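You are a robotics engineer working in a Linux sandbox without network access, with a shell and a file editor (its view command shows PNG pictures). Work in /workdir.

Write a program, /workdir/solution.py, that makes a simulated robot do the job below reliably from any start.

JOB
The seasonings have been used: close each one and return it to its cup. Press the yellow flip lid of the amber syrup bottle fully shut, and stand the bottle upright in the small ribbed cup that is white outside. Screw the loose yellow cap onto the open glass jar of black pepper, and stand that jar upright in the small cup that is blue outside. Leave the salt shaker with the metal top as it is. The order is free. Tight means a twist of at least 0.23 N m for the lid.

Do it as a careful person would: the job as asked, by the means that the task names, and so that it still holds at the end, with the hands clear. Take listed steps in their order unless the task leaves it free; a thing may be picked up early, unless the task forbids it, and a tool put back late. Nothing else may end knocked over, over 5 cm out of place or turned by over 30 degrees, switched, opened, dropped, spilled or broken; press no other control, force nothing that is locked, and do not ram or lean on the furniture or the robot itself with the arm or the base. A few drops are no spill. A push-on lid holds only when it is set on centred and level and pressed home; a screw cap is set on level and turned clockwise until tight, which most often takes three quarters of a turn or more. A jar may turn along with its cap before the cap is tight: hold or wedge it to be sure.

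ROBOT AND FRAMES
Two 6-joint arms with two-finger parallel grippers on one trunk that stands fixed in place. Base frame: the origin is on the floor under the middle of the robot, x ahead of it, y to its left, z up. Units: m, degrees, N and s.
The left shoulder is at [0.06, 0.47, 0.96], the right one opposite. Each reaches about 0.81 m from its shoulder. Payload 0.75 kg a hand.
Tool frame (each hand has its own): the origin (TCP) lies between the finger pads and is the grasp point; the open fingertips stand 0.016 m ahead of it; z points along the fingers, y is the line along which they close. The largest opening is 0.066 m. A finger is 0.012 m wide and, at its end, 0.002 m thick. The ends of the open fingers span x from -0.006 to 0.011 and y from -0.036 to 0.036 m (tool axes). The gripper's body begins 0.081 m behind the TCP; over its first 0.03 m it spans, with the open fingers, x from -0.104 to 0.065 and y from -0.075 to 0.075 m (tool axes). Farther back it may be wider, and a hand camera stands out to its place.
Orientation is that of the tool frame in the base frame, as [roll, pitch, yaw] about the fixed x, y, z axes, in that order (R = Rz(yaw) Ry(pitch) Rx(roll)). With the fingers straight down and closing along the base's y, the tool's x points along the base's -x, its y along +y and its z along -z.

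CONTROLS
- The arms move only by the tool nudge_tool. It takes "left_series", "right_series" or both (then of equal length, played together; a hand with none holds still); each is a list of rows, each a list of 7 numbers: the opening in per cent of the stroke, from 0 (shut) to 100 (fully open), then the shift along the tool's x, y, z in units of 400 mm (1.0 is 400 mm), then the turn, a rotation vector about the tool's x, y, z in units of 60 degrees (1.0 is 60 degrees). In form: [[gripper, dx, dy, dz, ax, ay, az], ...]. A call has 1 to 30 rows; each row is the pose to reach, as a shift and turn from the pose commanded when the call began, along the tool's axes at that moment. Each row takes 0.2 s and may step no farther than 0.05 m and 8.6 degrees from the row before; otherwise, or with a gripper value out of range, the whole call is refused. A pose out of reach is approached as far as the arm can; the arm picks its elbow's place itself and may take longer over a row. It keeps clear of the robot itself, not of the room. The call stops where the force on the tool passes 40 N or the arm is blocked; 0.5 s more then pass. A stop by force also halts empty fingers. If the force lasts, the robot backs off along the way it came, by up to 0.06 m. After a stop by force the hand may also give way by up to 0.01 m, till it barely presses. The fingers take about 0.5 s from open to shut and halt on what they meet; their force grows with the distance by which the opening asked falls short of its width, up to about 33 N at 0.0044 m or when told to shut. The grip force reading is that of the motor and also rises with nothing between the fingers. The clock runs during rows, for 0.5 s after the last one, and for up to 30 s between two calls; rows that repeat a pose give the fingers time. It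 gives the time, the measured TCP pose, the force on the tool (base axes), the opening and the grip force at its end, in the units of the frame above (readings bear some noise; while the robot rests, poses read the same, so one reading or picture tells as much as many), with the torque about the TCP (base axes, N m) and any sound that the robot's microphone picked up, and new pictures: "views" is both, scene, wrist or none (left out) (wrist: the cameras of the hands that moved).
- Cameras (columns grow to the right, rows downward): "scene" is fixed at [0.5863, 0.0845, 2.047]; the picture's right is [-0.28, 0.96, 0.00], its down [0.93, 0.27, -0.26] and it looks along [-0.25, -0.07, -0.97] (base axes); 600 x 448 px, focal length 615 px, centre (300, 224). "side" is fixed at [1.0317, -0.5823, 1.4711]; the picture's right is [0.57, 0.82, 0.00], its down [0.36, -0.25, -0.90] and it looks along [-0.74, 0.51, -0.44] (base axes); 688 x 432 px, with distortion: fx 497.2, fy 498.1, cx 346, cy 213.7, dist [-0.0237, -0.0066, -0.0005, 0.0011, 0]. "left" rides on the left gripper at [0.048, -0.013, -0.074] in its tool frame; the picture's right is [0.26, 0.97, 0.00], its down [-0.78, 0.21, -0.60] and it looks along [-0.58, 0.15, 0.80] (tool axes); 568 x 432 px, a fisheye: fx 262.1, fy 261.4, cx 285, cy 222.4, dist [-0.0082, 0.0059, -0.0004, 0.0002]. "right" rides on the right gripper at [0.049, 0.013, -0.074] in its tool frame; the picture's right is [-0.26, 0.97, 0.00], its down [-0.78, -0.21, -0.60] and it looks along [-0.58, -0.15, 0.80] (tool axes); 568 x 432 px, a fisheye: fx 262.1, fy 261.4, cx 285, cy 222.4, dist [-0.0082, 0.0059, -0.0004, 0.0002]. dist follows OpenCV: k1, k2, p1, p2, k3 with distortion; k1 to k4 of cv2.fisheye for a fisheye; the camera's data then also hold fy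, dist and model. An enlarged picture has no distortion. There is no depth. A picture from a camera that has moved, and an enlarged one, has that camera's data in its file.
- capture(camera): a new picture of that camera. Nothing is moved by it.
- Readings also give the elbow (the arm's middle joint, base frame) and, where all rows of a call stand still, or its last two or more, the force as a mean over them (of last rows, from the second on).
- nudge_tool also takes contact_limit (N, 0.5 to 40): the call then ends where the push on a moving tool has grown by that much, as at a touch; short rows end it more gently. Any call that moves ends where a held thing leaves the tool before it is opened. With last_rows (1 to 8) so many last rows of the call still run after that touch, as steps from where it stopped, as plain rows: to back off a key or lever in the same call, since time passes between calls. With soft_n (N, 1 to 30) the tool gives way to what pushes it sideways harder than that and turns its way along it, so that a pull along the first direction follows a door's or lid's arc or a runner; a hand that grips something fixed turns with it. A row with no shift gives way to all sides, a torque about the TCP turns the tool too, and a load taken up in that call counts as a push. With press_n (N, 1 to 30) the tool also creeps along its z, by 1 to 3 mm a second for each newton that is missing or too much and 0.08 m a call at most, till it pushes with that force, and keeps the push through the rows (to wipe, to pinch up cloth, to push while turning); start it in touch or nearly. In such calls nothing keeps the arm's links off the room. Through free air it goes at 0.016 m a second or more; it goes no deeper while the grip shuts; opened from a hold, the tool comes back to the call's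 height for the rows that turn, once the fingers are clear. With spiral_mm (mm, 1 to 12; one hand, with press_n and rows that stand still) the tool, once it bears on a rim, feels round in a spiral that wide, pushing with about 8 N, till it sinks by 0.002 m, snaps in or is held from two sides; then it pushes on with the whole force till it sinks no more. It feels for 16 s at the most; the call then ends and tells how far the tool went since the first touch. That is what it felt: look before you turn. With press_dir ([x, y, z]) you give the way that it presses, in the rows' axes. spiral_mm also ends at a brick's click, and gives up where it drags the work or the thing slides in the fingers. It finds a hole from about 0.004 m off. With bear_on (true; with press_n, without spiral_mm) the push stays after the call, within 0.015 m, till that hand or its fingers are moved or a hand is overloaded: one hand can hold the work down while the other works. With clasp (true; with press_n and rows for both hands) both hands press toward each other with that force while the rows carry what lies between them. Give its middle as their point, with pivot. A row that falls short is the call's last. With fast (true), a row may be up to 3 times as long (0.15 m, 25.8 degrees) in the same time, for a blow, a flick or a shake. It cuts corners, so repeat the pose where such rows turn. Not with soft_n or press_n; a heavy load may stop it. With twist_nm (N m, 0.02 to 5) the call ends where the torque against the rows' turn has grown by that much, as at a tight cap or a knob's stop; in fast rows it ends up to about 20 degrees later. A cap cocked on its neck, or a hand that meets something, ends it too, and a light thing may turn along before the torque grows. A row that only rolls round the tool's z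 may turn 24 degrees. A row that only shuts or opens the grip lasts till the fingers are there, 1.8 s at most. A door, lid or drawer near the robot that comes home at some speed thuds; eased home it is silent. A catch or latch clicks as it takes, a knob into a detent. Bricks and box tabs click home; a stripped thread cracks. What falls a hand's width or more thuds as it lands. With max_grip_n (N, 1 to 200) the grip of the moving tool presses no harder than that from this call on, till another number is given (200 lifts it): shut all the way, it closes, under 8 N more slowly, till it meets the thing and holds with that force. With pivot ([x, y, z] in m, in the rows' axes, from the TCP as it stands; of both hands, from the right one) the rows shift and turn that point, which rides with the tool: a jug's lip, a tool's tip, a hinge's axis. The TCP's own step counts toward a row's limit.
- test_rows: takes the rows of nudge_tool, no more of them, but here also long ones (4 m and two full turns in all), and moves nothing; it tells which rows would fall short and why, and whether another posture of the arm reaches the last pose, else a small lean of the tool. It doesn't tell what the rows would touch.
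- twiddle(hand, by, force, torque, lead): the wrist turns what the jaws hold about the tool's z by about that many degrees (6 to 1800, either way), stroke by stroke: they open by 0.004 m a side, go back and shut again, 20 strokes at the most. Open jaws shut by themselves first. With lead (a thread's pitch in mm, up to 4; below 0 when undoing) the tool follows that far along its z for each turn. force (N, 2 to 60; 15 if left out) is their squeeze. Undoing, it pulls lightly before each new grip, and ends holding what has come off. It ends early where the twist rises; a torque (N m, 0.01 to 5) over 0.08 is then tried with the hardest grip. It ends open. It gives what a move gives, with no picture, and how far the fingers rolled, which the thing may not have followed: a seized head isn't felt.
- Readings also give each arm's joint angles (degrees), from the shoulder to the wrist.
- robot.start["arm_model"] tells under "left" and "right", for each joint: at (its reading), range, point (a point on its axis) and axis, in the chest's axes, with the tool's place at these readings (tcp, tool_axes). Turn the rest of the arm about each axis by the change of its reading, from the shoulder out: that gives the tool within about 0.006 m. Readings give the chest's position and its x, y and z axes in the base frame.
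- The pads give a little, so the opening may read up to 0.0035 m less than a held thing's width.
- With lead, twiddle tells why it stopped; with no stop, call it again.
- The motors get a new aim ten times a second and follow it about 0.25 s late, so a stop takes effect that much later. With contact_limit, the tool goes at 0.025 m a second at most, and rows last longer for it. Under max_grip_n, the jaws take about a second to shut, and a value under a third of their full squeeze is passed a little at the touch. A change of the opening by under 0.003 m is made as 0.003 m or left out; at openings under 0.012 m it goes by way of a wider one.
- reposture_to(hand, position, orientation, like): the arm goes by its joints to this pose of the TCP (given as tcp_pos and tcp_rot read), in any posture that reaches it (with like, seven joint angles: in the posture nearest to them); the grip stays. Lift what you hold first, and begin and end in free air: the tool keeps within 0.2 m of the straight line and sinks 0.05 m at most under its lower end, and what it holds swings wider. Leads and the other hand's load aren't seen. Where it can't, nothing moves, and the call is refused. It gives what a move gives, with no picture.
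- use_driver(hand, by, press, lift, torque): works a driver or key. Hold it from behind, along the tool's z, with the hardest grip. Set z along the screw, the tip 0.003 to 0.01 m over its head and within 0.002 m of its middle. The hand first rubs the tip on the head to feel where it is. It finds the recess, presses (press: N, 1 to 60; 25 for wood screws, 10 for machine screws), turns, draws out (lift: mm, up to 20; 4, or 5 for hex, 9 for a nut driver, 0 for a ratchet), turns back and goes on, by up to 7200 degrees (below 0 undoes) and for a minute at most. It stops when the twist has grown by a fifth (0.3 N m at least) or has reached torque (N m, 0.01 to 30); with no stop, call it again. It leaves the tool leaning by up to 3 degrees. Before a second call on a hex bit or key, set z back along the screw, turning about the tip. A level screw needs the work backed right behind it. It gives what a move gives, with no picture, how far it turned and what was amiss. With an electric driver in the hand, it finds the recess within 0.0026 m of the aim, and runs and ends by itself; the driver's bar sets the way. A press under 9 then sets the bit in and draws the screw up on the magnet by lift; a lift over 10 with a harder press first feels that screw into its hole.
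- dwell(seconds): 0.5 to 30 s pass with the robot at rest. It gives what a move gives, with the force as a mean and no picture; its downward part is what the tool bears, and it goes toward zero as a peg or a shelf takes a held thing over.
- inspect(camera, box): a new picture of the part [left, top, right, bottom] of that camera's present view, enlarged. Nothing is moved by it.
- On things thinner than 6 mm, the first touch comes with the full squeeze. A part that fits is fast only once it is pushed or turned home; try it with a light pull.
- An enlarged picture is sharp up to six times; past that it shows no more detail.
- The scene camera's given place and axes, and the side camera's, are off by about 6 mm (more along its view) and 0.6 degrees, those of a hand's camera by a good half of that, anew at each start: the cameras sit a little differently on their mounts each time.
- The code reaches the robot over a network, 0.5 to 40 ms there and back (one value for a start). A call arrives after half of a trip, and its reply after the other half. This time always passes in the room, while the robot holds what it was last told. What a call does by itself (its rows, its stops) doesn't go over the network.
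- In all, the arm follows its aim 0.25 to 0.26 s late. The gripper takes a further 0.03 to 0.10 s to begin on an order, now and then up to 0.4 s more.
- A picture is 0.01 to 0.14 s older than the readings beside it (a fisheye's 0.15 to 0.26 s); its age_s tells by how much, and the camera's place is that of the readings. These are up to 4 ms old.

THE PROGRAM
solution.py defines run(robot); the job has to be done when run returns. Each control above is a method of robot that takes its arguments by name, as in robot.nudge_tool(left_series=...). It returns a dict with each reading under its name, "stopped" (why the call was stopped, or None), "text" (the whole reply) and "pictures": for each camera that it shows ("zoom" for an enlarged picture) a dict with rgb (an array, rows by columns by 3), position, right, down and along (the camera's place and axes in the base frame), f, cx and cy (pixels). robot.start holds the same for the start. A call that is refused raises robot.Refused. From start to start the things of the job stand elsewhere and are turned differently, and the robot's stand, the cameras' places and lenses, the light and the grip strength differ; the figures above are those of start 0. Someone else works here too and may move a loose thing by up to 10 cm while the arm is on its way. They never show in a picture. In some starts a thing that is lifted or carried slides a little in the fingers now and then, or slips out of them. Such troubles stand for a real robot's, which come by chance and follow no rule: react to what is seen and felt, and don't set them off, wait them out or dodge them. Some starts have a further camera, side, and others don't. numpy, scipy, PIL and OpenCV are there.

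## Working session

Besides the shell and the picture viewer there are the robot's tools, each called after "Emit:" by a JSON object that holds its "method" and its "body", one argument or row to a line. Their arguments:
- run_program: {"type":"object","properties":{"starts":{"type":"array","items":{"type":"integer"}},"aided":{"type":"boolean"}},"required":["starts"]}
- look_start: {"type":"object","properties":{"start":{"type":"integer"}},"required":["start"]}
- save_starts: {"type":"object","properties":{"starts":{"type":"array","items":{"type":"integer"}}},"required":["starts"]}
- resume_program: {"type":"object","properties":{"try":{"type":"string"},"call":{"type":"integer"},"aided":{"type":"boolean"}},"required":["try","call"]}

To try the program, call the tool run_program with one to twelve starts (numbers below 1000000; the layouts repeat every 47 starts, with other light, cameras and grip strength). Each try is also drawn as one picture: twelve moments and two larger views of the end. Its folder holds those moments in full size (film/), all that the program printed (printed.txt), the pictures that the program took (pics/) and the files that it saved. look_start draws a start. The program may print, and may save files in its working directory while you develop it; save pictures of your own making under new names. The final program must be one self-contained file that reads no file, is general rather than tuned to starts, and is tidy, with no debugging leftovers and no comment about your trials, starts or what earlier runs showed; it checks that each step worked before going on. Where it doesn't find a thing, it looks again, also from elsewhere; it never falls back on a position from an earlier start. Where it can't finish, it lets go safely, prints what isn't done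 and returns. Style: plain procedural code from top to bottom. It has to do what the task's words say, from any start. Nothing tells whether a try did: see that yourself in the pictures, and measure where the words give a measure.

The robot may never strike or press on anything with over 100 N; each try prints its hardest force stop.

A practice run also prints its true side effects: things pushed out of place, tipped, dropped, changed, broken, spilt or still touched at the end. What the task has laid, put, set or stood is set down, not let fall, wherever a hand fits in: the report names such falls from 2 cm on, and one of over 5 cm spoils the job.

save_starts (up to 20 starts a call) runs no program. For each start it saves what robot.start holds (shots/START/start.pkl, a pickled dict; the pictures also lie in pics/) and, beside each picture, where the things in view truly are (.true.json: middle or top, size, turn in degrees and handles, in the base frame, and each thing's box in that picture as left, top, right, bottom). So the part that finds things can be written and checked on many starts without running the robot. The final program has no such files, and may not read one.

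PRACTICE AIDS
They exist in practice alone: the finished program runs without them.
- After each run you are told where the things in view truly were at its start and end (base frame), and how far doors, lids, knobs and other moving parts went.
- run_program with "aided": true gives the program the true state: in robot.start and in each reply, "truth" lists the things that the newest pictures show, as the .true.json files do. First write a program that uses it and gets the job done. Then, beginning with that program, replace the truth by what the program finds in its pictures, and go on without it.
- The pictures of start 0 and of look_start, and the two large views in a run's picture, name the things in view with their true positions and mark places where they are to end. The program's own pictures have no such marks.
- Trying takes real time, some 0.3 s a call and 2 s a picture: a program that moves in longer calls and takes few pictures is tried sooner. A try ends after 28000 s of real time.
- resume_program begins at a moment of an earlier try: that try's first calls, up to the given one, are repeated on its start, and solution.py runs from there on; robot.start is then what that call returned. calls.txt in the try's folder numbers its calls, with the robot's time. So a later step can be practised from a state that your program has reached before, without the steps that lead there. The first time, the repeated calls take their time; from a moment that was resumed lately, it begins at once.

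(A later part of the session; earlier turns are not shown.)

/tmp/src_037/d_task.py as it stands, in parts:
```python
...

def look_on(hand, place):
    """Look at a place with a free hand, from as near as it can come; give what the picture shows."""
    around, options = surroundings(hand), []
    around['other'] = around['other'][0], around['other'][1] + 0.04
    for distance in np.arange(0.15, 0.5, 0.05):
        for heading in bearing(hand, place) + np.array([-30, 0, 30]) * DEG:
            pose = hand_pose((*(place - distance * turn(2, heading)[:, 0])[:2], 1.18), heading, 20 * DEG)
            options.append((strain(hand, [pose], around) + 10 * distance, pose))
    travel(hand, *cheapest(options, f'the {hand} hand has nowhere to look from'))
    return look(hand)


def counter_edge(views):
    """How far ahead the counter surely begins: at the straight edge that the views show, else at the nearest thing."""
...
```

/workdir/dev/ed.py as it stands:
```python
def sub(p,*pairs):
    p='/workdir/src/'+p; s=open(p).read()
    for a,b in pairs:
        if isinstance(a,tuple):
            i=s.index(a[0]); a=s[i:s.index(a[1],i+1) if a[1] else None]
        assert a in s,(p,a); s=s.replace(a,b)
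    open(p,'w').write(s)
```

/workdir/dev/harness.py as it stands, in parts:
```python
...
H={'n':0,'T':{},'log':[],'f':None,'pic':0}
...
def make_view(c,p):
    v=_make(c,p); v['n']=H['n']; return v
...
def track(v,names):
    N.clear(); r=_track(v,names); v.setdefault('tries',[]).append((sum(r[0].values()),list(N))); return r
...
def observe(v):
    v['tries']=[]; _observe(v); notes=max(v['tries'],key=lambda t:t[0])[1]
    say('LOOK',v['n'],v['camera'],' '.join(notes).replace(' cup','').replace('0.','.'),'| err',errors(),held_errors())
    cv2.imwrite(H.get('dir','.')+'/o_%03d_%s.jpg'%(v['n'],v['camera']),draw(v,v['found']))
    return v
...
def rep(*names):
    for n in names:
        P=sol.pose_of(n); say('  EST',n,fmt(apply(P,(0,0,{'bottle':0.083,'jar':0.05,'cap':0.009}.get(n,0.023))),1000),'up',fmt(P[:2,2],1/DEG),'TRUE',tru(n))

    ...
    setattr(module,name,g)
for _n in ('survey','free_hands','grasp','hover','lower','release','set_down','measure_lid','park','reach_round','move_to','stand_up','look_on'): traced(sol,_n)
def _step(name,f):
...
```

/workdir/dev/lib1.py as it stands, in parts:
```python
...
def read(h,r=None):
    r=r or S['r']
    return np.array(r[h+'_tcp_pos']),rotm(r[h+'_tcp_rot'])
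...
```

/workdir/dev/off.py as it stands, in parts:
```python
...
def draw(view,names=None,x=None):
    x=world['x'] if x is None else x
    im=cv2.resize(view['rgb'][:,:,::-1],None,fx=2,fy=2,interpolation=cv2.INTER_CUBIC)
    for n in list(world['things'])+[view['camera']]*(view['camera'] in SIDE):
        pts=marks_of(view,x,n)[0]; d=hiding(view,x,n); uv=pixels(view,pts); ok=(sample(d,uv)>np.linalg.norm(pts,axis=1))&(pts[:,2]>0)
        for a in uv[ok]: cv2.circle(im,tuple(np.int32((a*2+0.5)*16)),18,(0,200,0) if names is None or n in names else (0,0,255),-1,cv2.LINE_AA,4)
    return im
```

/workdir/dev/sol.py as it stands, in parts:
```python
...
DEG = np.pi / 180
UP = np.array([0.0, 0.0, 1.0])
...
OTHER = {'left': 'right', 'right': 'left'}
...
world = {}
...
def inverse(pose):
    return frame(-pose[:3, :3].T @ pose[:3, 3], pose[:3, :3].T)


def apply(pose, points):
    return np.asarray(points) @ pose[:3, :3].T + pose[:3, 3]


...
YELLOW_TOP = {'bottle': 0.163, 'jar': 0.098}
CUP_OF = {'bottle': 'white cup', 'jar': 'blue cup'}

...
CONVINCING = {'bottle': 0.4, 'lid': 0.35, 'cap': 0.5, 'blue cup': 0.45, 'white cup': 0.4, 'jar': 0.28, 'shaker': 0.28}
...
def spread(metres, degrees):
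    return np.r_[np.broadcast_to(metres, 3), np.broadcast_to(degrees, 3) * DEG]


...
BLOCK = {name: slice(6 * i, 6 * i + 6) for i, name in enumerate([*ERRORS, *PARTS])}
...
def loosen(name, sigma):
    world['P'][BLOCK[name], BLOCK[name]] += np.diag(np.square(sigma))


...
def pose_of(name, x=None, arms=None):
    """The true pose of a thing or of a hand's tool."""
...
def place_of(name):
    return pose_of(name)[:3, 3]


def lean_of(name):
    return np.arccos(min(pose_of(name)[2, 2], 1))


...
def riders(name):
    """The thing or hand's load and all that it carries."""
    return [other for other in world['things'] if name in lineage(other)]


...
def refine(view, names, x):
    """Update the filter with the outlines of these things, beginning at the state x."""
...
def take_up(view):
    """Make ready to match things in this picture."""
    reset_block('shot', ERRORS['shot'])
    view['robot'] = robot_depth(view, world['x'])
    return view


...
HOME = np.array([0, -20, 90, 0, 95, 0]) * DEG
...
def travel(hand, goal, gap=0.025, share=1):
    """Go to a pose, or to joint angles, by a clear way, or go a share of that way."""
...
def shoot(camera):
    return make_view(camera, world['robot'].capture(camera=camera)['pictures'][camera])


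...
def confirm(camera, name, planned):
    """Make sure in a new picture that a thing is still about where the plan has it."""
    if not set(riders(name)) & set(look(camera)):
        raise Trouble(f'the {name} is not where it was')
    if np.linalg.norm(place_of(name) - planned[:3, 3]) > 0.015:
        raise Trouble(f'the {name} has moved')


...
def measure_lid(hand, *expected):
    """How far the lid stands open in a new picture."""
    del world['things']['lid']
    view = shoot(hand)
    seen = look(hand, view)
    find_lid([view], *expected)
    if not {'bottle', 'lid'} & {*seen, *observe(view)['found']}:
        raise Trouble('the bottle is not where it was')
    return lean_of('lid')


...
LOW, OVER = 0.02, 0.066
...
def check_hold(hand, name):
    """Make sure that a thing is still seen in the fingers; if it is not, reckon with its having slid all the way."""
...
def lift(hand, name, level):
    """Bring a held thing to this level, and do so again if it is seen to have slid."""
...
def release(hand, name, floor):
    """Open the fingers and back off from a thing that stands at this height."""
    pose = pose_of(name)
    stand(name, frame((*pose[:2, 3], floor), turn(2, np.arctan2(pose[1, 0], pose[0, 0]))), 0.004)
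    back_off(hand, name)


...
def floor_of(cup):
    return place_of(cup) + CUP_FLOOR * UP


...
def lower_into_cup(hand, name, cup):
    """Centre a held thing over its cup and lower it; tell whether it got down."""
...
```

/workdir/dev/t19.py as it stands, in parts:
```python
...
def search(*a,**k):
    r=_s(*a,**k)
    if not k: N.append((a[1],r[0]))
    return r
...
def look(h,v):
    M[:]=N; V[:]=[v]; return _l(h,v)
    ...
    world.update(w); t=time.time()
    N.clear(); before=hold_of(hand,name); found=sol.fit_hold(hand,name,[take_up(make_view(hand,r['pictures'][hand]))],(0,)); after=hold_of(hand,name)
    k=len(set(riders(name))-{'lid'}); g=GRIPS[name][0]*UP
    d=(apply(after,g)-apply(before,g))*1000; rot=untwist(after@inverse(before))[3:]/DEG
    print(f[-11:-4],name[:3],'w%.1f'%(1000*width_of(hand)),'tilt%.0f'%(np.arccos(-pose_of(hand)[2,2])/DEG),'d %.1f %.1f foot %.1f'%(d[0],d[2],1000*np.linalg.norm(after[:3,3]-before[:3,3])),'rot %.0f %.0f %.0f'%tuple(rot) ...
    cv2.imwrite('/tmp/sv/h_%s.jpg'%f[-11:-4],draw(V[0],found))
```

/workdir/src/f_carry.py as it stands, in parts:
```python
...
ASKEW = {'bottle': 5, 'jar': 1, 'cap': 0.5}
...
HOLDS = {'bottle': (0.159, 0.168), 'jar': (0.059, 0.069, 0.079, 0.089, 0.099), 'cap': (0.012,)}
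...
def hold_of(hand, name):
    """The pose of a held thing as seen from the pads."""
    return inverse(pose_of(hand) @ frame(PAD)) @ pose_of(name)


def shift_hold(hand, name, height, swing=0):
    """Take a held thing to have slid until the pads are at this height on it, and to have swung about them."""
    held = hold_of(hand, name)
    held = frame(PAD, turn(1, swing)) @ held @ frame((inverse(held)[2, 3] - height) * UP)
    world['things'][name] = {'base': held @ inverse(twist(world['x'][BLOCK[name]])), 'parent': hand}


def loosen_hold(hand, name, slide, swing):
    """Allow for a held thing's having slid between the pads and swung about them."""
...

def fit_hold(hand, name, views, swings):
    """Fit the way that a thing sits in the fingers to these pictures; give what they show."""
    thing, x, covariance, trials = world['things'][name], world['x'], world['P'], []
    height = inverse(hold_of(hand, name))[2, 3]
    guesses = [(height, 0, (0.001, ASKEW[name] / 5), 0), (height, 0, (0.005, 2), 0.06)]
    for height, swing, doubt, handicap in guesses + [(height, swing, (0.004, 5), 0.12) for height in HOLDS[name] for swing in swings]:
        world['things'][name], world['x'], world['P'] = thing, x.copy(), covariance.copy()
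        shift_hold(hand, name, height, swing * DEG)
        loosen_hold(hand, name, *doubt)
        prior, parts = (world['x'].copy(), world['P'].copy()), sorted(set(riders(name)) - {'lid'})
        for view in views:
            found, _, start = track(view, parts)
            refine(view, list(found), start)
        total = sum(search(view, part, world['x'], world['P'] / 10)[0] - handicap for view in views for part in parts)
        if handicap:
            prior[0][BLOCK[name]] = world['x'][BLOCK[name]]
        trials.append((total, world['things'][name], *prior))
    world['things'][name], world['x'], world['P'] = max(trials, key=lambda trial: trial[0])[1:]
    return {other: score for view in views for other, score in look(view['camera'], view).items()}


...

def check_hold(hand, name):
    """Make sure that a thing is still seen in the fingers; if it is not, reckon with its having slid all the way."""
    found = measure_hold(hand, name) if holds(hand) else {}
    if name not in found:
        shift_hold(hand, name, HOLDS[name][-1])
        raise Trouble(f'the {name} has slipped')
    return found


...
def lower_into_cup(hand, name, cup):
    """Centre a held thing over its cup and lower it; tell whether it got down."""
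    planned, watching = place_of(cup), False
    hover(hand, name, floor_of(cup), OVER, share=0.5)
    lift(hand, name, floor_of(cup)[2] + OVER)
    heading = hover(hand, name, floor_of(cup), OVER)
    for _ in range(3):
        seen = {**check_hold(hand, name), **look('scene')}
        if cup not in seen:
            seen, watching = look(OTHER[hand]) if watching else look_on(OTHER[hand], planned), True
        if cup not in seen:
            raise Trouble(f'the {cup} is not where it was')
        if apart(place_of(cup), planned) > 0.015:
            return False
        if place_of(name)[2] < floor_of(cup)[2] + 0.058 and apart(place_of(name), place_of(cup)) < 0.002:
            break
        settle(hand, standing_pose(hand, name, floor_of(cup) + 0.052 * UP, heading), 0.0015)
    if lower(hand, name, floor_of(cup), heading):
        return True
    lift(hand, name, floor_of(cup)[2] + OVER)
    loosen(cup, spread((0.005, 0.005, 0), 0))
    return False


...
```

```bash
cd /workdir; cat > /tmp/e.py <<'E'
from ed import sub
sub('f_carry.py',
(("def fit_hold","def check_hold"),'''def guess_hold(hand, name, views, swings):
    """Take the guess at a thing's slide and swing that these pictures bear out best; tell whether it has kept its place."""
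    thing, x, covariance, trials = world['things'][name], world['x'], world['P'], []
    height, parts = inverse(hold_of(hand, name))[2, 3], sorted(set(riders(name)) - {'lid'})
    guesses = [(height, 0, (0.001, ASKEW[name] / 5), 0), (height, 0, (0.005, 3), 0.08)]
    for height, swing, doubt, handicap in guesses + [(height, swing, (0.004, 5), 0.12) for height in HOLDS[name] for swing in swings]:
        world['things'][name], world['x'], world['P'] = thing, x.copy(), covariance.copy()
        shift_hold(hand, name, height, swing * DEG)
        loosen_hold(hand, name, *doubt)
        prior = world['x'].copy(), world['P'].copy()
        for view in views:
            found, _, start = track(take_up(view), parts)
            refine(view, list(found), start)
        total = sum(search(view, part, world['x'], world['P'] / 10)[0] - handicap for view in views for part in parts)
        if handicap:
            prior[0][BLOCK[name]] = world['x'][BLOCK[name]]
        trials.append((total, handicap, world['things'][name], *prior))
    total, handicap, world['things'][name], world['x'], world['P'] = max(trials, key=lambda trial: trial[0])
    return not handicap and total > sum(CONVINCING[part] for part in parts)


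def study_hold(hand, name):
    """Find out how a thing sits in the fingers with the other hand's camera as well; give what both cameras show."""
    views = [side_view(OTHER[hand], place_of(name)), shoot(hand)]
    loosen_hold(hand, name, 0.006, 8)
    observe(views[0])
    guess_hold(hand, name, views, (-15, 0, 15))
    return {**look(OTHER[hand], views[0]), **look(hand, views[1])}


def measure_hold(hand, name):
    """Measure how a thing sits in the fingers, where it may have slid or swung; give what the pictures show."""
    view = shoot(hand)
    return look(hand, view) if guess_hold(hand, name, [view], (0,)) else study_hold(hand, name)


'''),
("    planned, watching = place_of(cup), False\n","    planned = place_of(cup)\n"),
('''        if cup not in seen:
            seen, watching = look(OTHER[hand]) if watching else look_on(OTHER[hand], planned), True
        if cup not in seen:
''','''        if cup not in seen and cup not in look(OTHER[hand], side_view(OTHER[hand], planned)):
'''),
('''    loosen(cup, spread((0.005, 0.005, 0), 0))
''','''    loosen(cup, spread((0.005, 0.005, 0), 0))
    study_hold(hand, name)
'''))
sub('d_task.py',
(("def look_on","    around, options"),'''def side_view(hand, place):
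    """A picture of a place from a hand: from as near as it can come if it is free, else from where it is."""
    if riders(hand):
        return shoot(hand)
'''),
('''    return look(hand)


def counter_edge''','''    view = shoot(hand)
    travel(hand, HOME)
    return view


def counter_edge'''))
E
cd dev; PYTHONPATH=. python /tmp/e.py; bash build.sh; sed -i "s/'stand_up','look_on')/'stand_up','side_view','study_hold')/" harness.py
python - <<'E'
s=open('/workdir/dev/t19.py').read()
s=s.replace("found=sol.fit_hold(hand,name,[take_up(make_view(hand,r['pictures'][hand]))],(0,));","v=make_view(hand,r['pictures'][hand]); steady=sol.guess_hold(hand,name,[v],(0,)); found=sol.look(hand,v);")
s=s.replace("    print(f[-11","    if not steady or 'all' in sys.argv[1]: print('' if steady else 'UNSTEADY',f[-11")
open('/workdir/dev/t19.py','w').write(s)
E
python t19.py bottle,jar,cap 035_start11 037_start11 037_start130 > /tmp/a.txt & python t19.py bottle,jar,cap 035_start12 037_start131 >/tmp/b.txt; wait; cat /tmp/a.txt /tmp/b.txt
```

```text
UNSTEADY 111_048 bot w36.9 tilt41 d 0.5 -1.2 foot 6.9 rot 2 0 -1 lean 2  .68 .82 .83 .74 2s
UNSTEADY 111_057 bot w36.9 tilt40 d 0.1 -0.2 foot 3.4 rot 1 0 -0 lean 1  .78 .87 .86 .80 3s
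UNSTEADY 111_184 jar w37.6 tilt31 d 17.4 29.8 foot 34.5 rot 0 -1 1 lean 1  .00+.00 .00+.39 .00+.44 .00+.00 .80+.40 .98+.34 .70+.33 13s
UNSTEADY 111_187 jar w37.6 tilt31 d 19.4 32.8 foot 38.1 rot -1 -1 -0 lean 1  .00+.00 .00+.42 .00+.00 .00+.00 .68+.35 .98+.34 .98+.33 17s
UNSTEADY 111_189 jar w37.6 tilt35 d 18.1 45.7 foot 49.6 rot 0 -3 1 lean 8  .00+.27 .00+.34 .00+.00 .27+.36 .78+.39 .98+.36 .98+.36 17s
UNSTEADY 111_193 jar w37.4 tilt34 d 20.2 37.4 foot 42.7 rot 0 -4 0 lean 8  .00+.06 .00+.22 .00+.00 .00+.00 .98+.57 .99+.52 .75+.56 5s
UNSTEADY 111_198 jar w38.0 tilt33 d 11.9 33.4 foot 37.3 rot 1 -8 1 lean 11  .00+.00 .00+.36 .00+.00 .34+.39 .74+.34 .65+.32 .93+.31 3s
UNSTEADY 111_209 jar w37.6 tilt30 d -0.7 23.8 foot 29.1 rot 1 -9 1 lean 8  .00+.00 .36+.27 .00+.00 .34+.23 .93+.26 .73+.32 .68+.31 11s
UNSTEADY 119_196 jar w41.2 tilt30 d -1.4 0.5 foot 2.6 rot 0 -1 0 lean 1  .90+.43 .91+.59 .90+.59 .85+.51 .16+.33 .00+.23 .00+.17 12s
UNSTEADY 111_199 jar w41.0 tilt30 d 1.7 5.0 foot 6.5 rot 0 -3 0 lean 3  .53+.57 .93+.66 .93+.67 .93+.66 .57+.68 .02+.19 .00+.02 6s
UNSTEADY 111_201 jar w41.0 tilt30 d -2.2 1.7 foot 5.0 rot -0 -2 -0 lean 2  .87+.43 .89+.60 .88+.60 .89+.58 .90+.57 .03+.15 .00+.02 5s
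UNSTEADY 111_206 jar w41.0 tilt30 d -1.9 1.3 foot 4.2 rot -0 -2 -0 lean 2  .88+.43 .89+.63 .89+.63 .89+.63 .89+.62 .03+.13 .00+.00 4s
UNSTEADY 121_044 bot w39.7 tilt50 d 1.7 -3.1 foot 3.1 rot 0 -0 0 lean 0  .75 .84 .82 .81 3s
UNSTEADY 121_082 jar w40.9 tilt51 d -0.7 0.7 foot 2.1 rot -0 -1 0 lean 2  .47 .55 .54 .40 .33 .32 .26 9s
UNSTEADY 127_181 jar w42.4 tilt30 d 10.1 13.2 foot 16.7 rot -0 0 -0 lean 1  .00+.00 .66+.77 .99+.66 .99+.65 .99+.64 .69+.79 .19+.57 6s
UNSTEADY 131_194 jar w41.2 tilt30 d 2.6 -0.7 foot 0.8 rot -0 -3 -0 lean 3  .40+.52 .58+.64 .59+.64 .58+.62 .03+.50 .00+.46 .00+.24 4s
```

```bash
cd /workdir; cat > dev/exp.py <<'E'
import harness,sol,pickle
from sol import *
def f(robot):
    (hand,name),w,r=pickle.load(open('/tmp/holds/measure_hold_037_start137_072.pkl','rb'))
    world.update(w,robot=robot,reading=robot.start); harness.H['n']=71; cup='white cup'
    sol.check_hold(hand,name); harness.rep(name)
    sol.look('scene'); sol.lift(hand,name,floor_of(cup)[2]+OVER); harness.rep(name)
    print(any(sol.lower_into_cup(hand,name,cup) for _ in range(4)))
    sol.release(hand,name,floor_of(cup)[2]); sol.confirm(hand,name,pose_of(name)); sol.travel(hand,HOME); sol.look('scene')
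E
```

```text
(no output)
```

Emit:
{"method": "resume_program", "body": {
  "try": "037_start137",
  "call": 71,
  "aided": true
}}

```text
start 137: the program ran to its end; ended at 223 s after 24 calls; force stops 0; side effects: none; picture: runs/039_start137/film.png
truly, at the start (base frame, m): cane syrup bottle flip lid middle [0.568, -0.023, 1.102], turned to 80.0 degrees (shut 0.0, open 150.0); cane syrup bottle middle [0.571, -0.042, 0.998], turned 9.0 degrees; fat dish top [0.365, -0.17, 0.923], turned -105.0 degrees; spice jar middle [0.34, 0.238, 0.965], turned 17.0 degrees; ramekin top [0.336, 0.341, 0.923], turned -174.0 degrees; ramekin middle [0.336, 0.341, 0.938], turned -174.0 degrees; salt shaker middle [0.45, -0.312, 0.959], turned -90.0 degrees; lid middle [0.45, 0.278, 0.924], turned -90.0 degrees; drippings dish middle [0.365, -0.17, 0.938], turned -105.0 degrees
truly, at the end (base frame, m): cane syrup bottle flip lid middle [0.367, -0.177, 1.094], turned to -0.0 degrees (shut 0.0, open 150.0); cane syrup bottle middle [0.367, -0.177, 1.006], turned 14.0 degrees; fat dish top [0.365, -0.171, 0.923], turned -104.0 degrees; spice jar middle [0.34, 0.238, 0.965], turned 17.0 degrees; ramekin top [0.336, 0.341, 0.923], turned -174.0 degrees; ramekin middle [0.336, 0.341, 0.938], turned -174.0 degrees; salt shaker middle [0.45, -0.312, 0.959], turned -90.0 degrees; lid middle [0.45, 0.278, 0.924], turned -90.0 degrees; drippings dish middle [0.365, -0.171, 0.938], turned -104.0 degrees
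truly, parts that move: cane syrup bottle flip lid turns from 0 (shut) to 150 (open) degrees: 80 at the start, -0 to 80 on the way, -0 at the end
True
```

```bash
cd /workdir; cut -c1-250 runs/039_start137/log.txt; cat runs/039_start137/printed.txt
```

```text
[72] LOOK 72 right right .69/.6 bottle .69/.5 lid .41/.5 | err  ca(-0.7 2.8) wh(0.4 2.4) ja(-0.8 3.3) sh(0.5 1.3) bl(-0.0 2.7)  HELD bottle(0 0 -0) tilt 1/1
[72]   EST bottle (456.5 -121.1 1023.0) up (-0.4 -0.5) TRUE (456 -124 1023) yaw 11 tilt 1
[73] LOOK 73 scene bottle .84/.4 lid .76/.8 blue .89/1.0 cap .97/1.0 jar .47/1.0 shaker .34/1.0 | err  ca(-0.8 2.9) wh(0.4 2.4) ja(-0.9 3.4) sh(0.5 1.4) bl(-0.1 2.8)  HELD bottle(1 -0 -0) tilt 0/1
[74] nudge r 9  (448.8 -127.7 1151.4) F (2 0 -15) Mz 0.03 j6 0 w36.8 
[75] LOOK 75 right right .68/.6 bottle .71/.5 lid .43/.5 | err  ca(-0.8 2.9) wh(0.4 2.4) ja(-0.9 3.4) sh(0.5 1.4) bl(-0.1 2.8)  HELD bottle(1 -1 0) tilt 1/1
[75]   EST bottle (454.5 -123.2 1075.4) up (-0.7 -0.1) TRUE (454 -125 1075) yaw 11 tilt 1
[75] >> hover right bottle 4
[76] nudge r 6  (398.0 -154.7 1156.5) F (13 12 -1) Mz -0.03 j6 0 w36.8 
[77] nudge r 4  (396.0 -156.3 1154.1) F (5 2 4) Mz 0.04 j6 0 w36.8 
[78] nudge r 3  (395.4 -154.1 1151.9) F (-3 -3 -1) Mz 0.03 j6 0 w36.8 
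[79] LOOK 79 right right .74/.6 bottle .70/.5 lid .44/.5 | err  ca(-0.8 2.9) wh(0.4 2.4) ja(-0.9 3.3) sh(0.5 1.4) bl(-0.1 2.8)  HELD bottle(0 0 0) tilt 2/2
[79] >> hover right bottle 4
[80] nudge r 5  (361.4 -172.0 1147.3) F (12 12 -5) Mz -0.04 j6 -1 w36.8 
[81] LOOK 81 right right .76/.6 bottle .68/.5 lid .43/.5 | err  ca(-0.8 2.9) wh(0.3 2.4) ja(-0.9 3.3) sh(0.5 1.4) bl(-0.1 2.8)  HELD bottle(0 -1 0) tilt 0/1
[82] LOOK 82 scene blue .89/1.0 cap .97/1.0 jar .47/1.0 white .75/.7 shaker .28/1.0 bottle .80/.5 lid .76/.8 | err  ca(-0.7 2.9) wh(0.3 2.4) ja(-0.8 3.3) sh(0.5 1.4) bl(-0.1 2.8)  HELD bottle(2 -0 1) tilt 0/1
[83] nudge r 4  (359.4 -172.8 1134.3) F (0 -0 5) Mz 0.03 j6 0 w36.8 
[84] LOOK 84 right right .75/.6 bottle .69/.5 lid .44/.4 | err  ca(-0.7 2.9) wh(0.3 2.4) ja(-0.9 3.3) sh(0.4 1.4) bl(-0.1 2.8)  HELD bottle(2 -0 0) tilt 0/1
[85] LOOK 85 scene bottle .77/.6 lid .75/.8 blue .89/1.0 cap .97/1.0 jar .47/1.0 white .71/.7 shaker .26/1.0 | err  ca(-0.8 2.9) wh(0.2 2.4) ja(-0.9 3.3) sh(0.4 1.4) bl(-0.2 2.9)  HELD bottle(2 0 -0) tilt 0/1
[85] DETECT shaker False  0.1s 
      ?shaker@.449,-.311,0 .28/1.0 
      ?shaker@.424,-.189,0 .23/.5
[85] >> lower right bottle 45
[86] nudge r 13  (359.0 -172.9 1087.0) F (0 1 6) Mz -0.06 j6 0 w36.8 
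[87] nudge r 6 press_n=3 (359.3 -172.6 1083.0) F (1 -0 5) Mz 0.05 j6 0 w36.8 
[88] nudge r 6 press_n=3 (359.5 -172.7 1081.0) F (1 -0 8) Mz 0.07 j6 0 w36.6 
[89] nudge r 6 press_n=3 (359.2 -173.1 1081.0) F (-1 2 7) Mz -0.06 j6 0 w36.6 
[89] >> release right bottle 53
[90] nudge r 3  (359.0 -173.1 1080.8) F (4 6 -0) Mz -0.07 j6 0 w65.5 
[91] nudge r 9  (318.4 -213.3 1081.8) F (10 11 -4) Mz -0.03 j6 0 w65.5 
[92] LOOK 92 right right .89/1.0 bottle .72/.6 lid .78/.5 jar .23/.3 | err  bo(1.9 6.6) ca(-1.7 4.2) wh(-1.3 4.8) ja(-1.9 4.8) sh(-1.3 2.6) bl(-1.1 4.3) 
[93] nudge r 24  (382.8 -448.6 1148.6) F (-9 0 -11) Mz -0.04 j6 -4 w65.5 
[94] nudge r 7  (348.2 -467.7 1173.1) F (-10 -0 -13) Mz 0.05 j6 0 w65.5 
[95] LOOK 95 scene lid .67/.7 blue .90/1.0 cap .97/1.0 jar .48/1.0 white .70/.5 shaker .30/1.0 | err  bo(1.2 5.9) ca(-1.6 4.6) wh(-1.0 5.1) ja(-1.7 5.1) sh(-0.9 3.0) bl(-0.9 4.6) 
True
```

```bash
cd /workdir/dev; cat > /tmp/q.py <<'E'
import sys,pickle,time; sys.path.insert(0,'/workdir/dev')
import sol,cv2
from sol import *
from off import draw
np.set_printoptions(precision=1,suppress=True)
L,T=pickle.load(open('/workdir/runs/038_start137/log.pkl','rb'))
print([(l[0],l[1].get('camera')) for l in L])
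(hand,name),w,r=pickle.load(open('/tmp/holds/measure_hold_037_start137_072.pkl','rb')); world.update(w)
world['reading']=L[0][2]
V={}
def shoot(h): V[h]=make_view(h,L[1][2]['pictures']['right']); return V[h]
def side_view(h,p):
    world['reading']=L[4][2]; V[h]=make_view(h,L[5][2]['pictures']['left']); return V[h]
sol.shoot=shoot; sol.side_view=side_view
_s=sol.search
def search(v,n,*a,**k):
    r=_s(v,n,*a,**k)
    if not k: print(v['camera'],'%.2f'%r[0],end=' '); 
    if not k and v['camera']=='right': rep()
    return r
def rep(): P=pose_of(name); print(apply(P,0.083*UP)*1000,'lean %.1f'%(lean_of(name)/DEG))
sol.search=search
t=time.time(); print(sol.measure_hold(hand,name),time.time()-t); rep(); print('true 445 -134+2.5 1025, 6')
cv2.imwrite('/tmp/m.jpg',np.hstack([draw(v,v['found']) for v in V.values()]))
E
python /tmp/q.py
```

```text
[('start', None), ('capture', 'right'), ('capture', 'scene'), ('nudge_tool', None), ('nudge_tool', None), ('capture', 'left')]
right 0.24 [ 456.7 -121.1 1023.8] lean 1.2
right 0.64 [ 452.5 -124.3 1028.2] lean 0.5
right 0.60 [ 446.8 -130.3 1022.1] lean 6.5
right 0.63 [ 446.1 -129.  1019. ] lean 2.9
left 0.91 right 0.64 [ 444.5 -132.7 1023.8] lean 6.3
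left 0.89 right 0.69 [ 444.4 -132.7 1024.4] lean 6.1
left 0.92 right 0.72 [ 444.7 -133.2 1022.5] lean 5.4
left 0.89 right 0.69 [ 444.4 -132.8 1024.3] lean 6.2
left 0.89 right 0.62 [ 444.1 -132.8 1024.3] lean 7.1
left 0.91 right 0.59 [ 445.  -134.5 1019. ] lean 4.8
left 0.91 right 0.66 [ 444.3 -133.5 1022.2] lean 6.3
left 0.92 right 0.59 [ 444.1 -133.5 1022. ] lean 7.5
{'left': np.float64(0.8791467829872371), 'bottle': np.float64(0.35184409024627605), 'lid': np.float64(0.1540470649129467), 'cap': np.float64(0.9618723606570455), 'jar': np.float64(0.5090795515921759), 'white cup': np.float64(0.32317133624990674), 'right': np.float64(0.1835046908417213)} 3.507232904434204
[ 444.6 -132.6 1023.3] lean 6.3
true 445 -134+2.5 1025, 6
```

View /tmp/m.jpg

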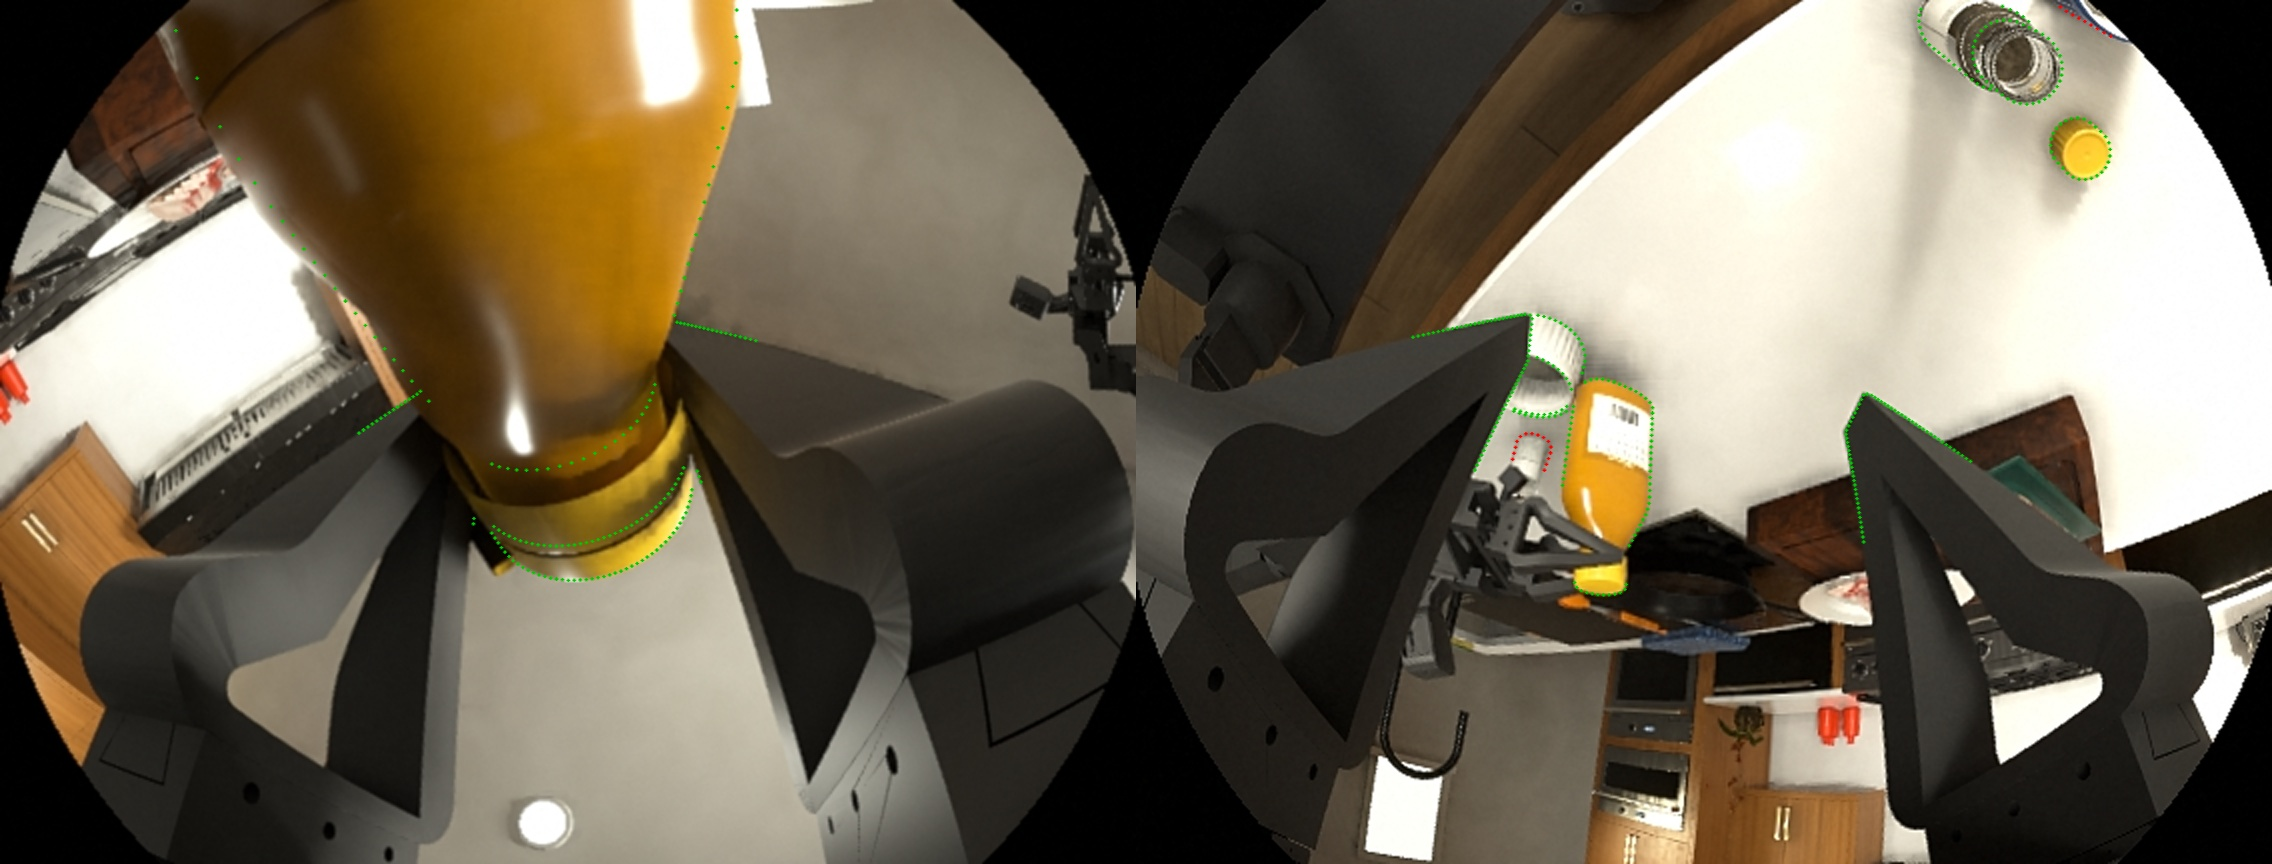

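```bash
cd /workdir; cp dev/exp_full.py dev/exp.py; cat dev/exp.py
```

```text
import harness,sol
def f(robot): sol.run(robot)
```

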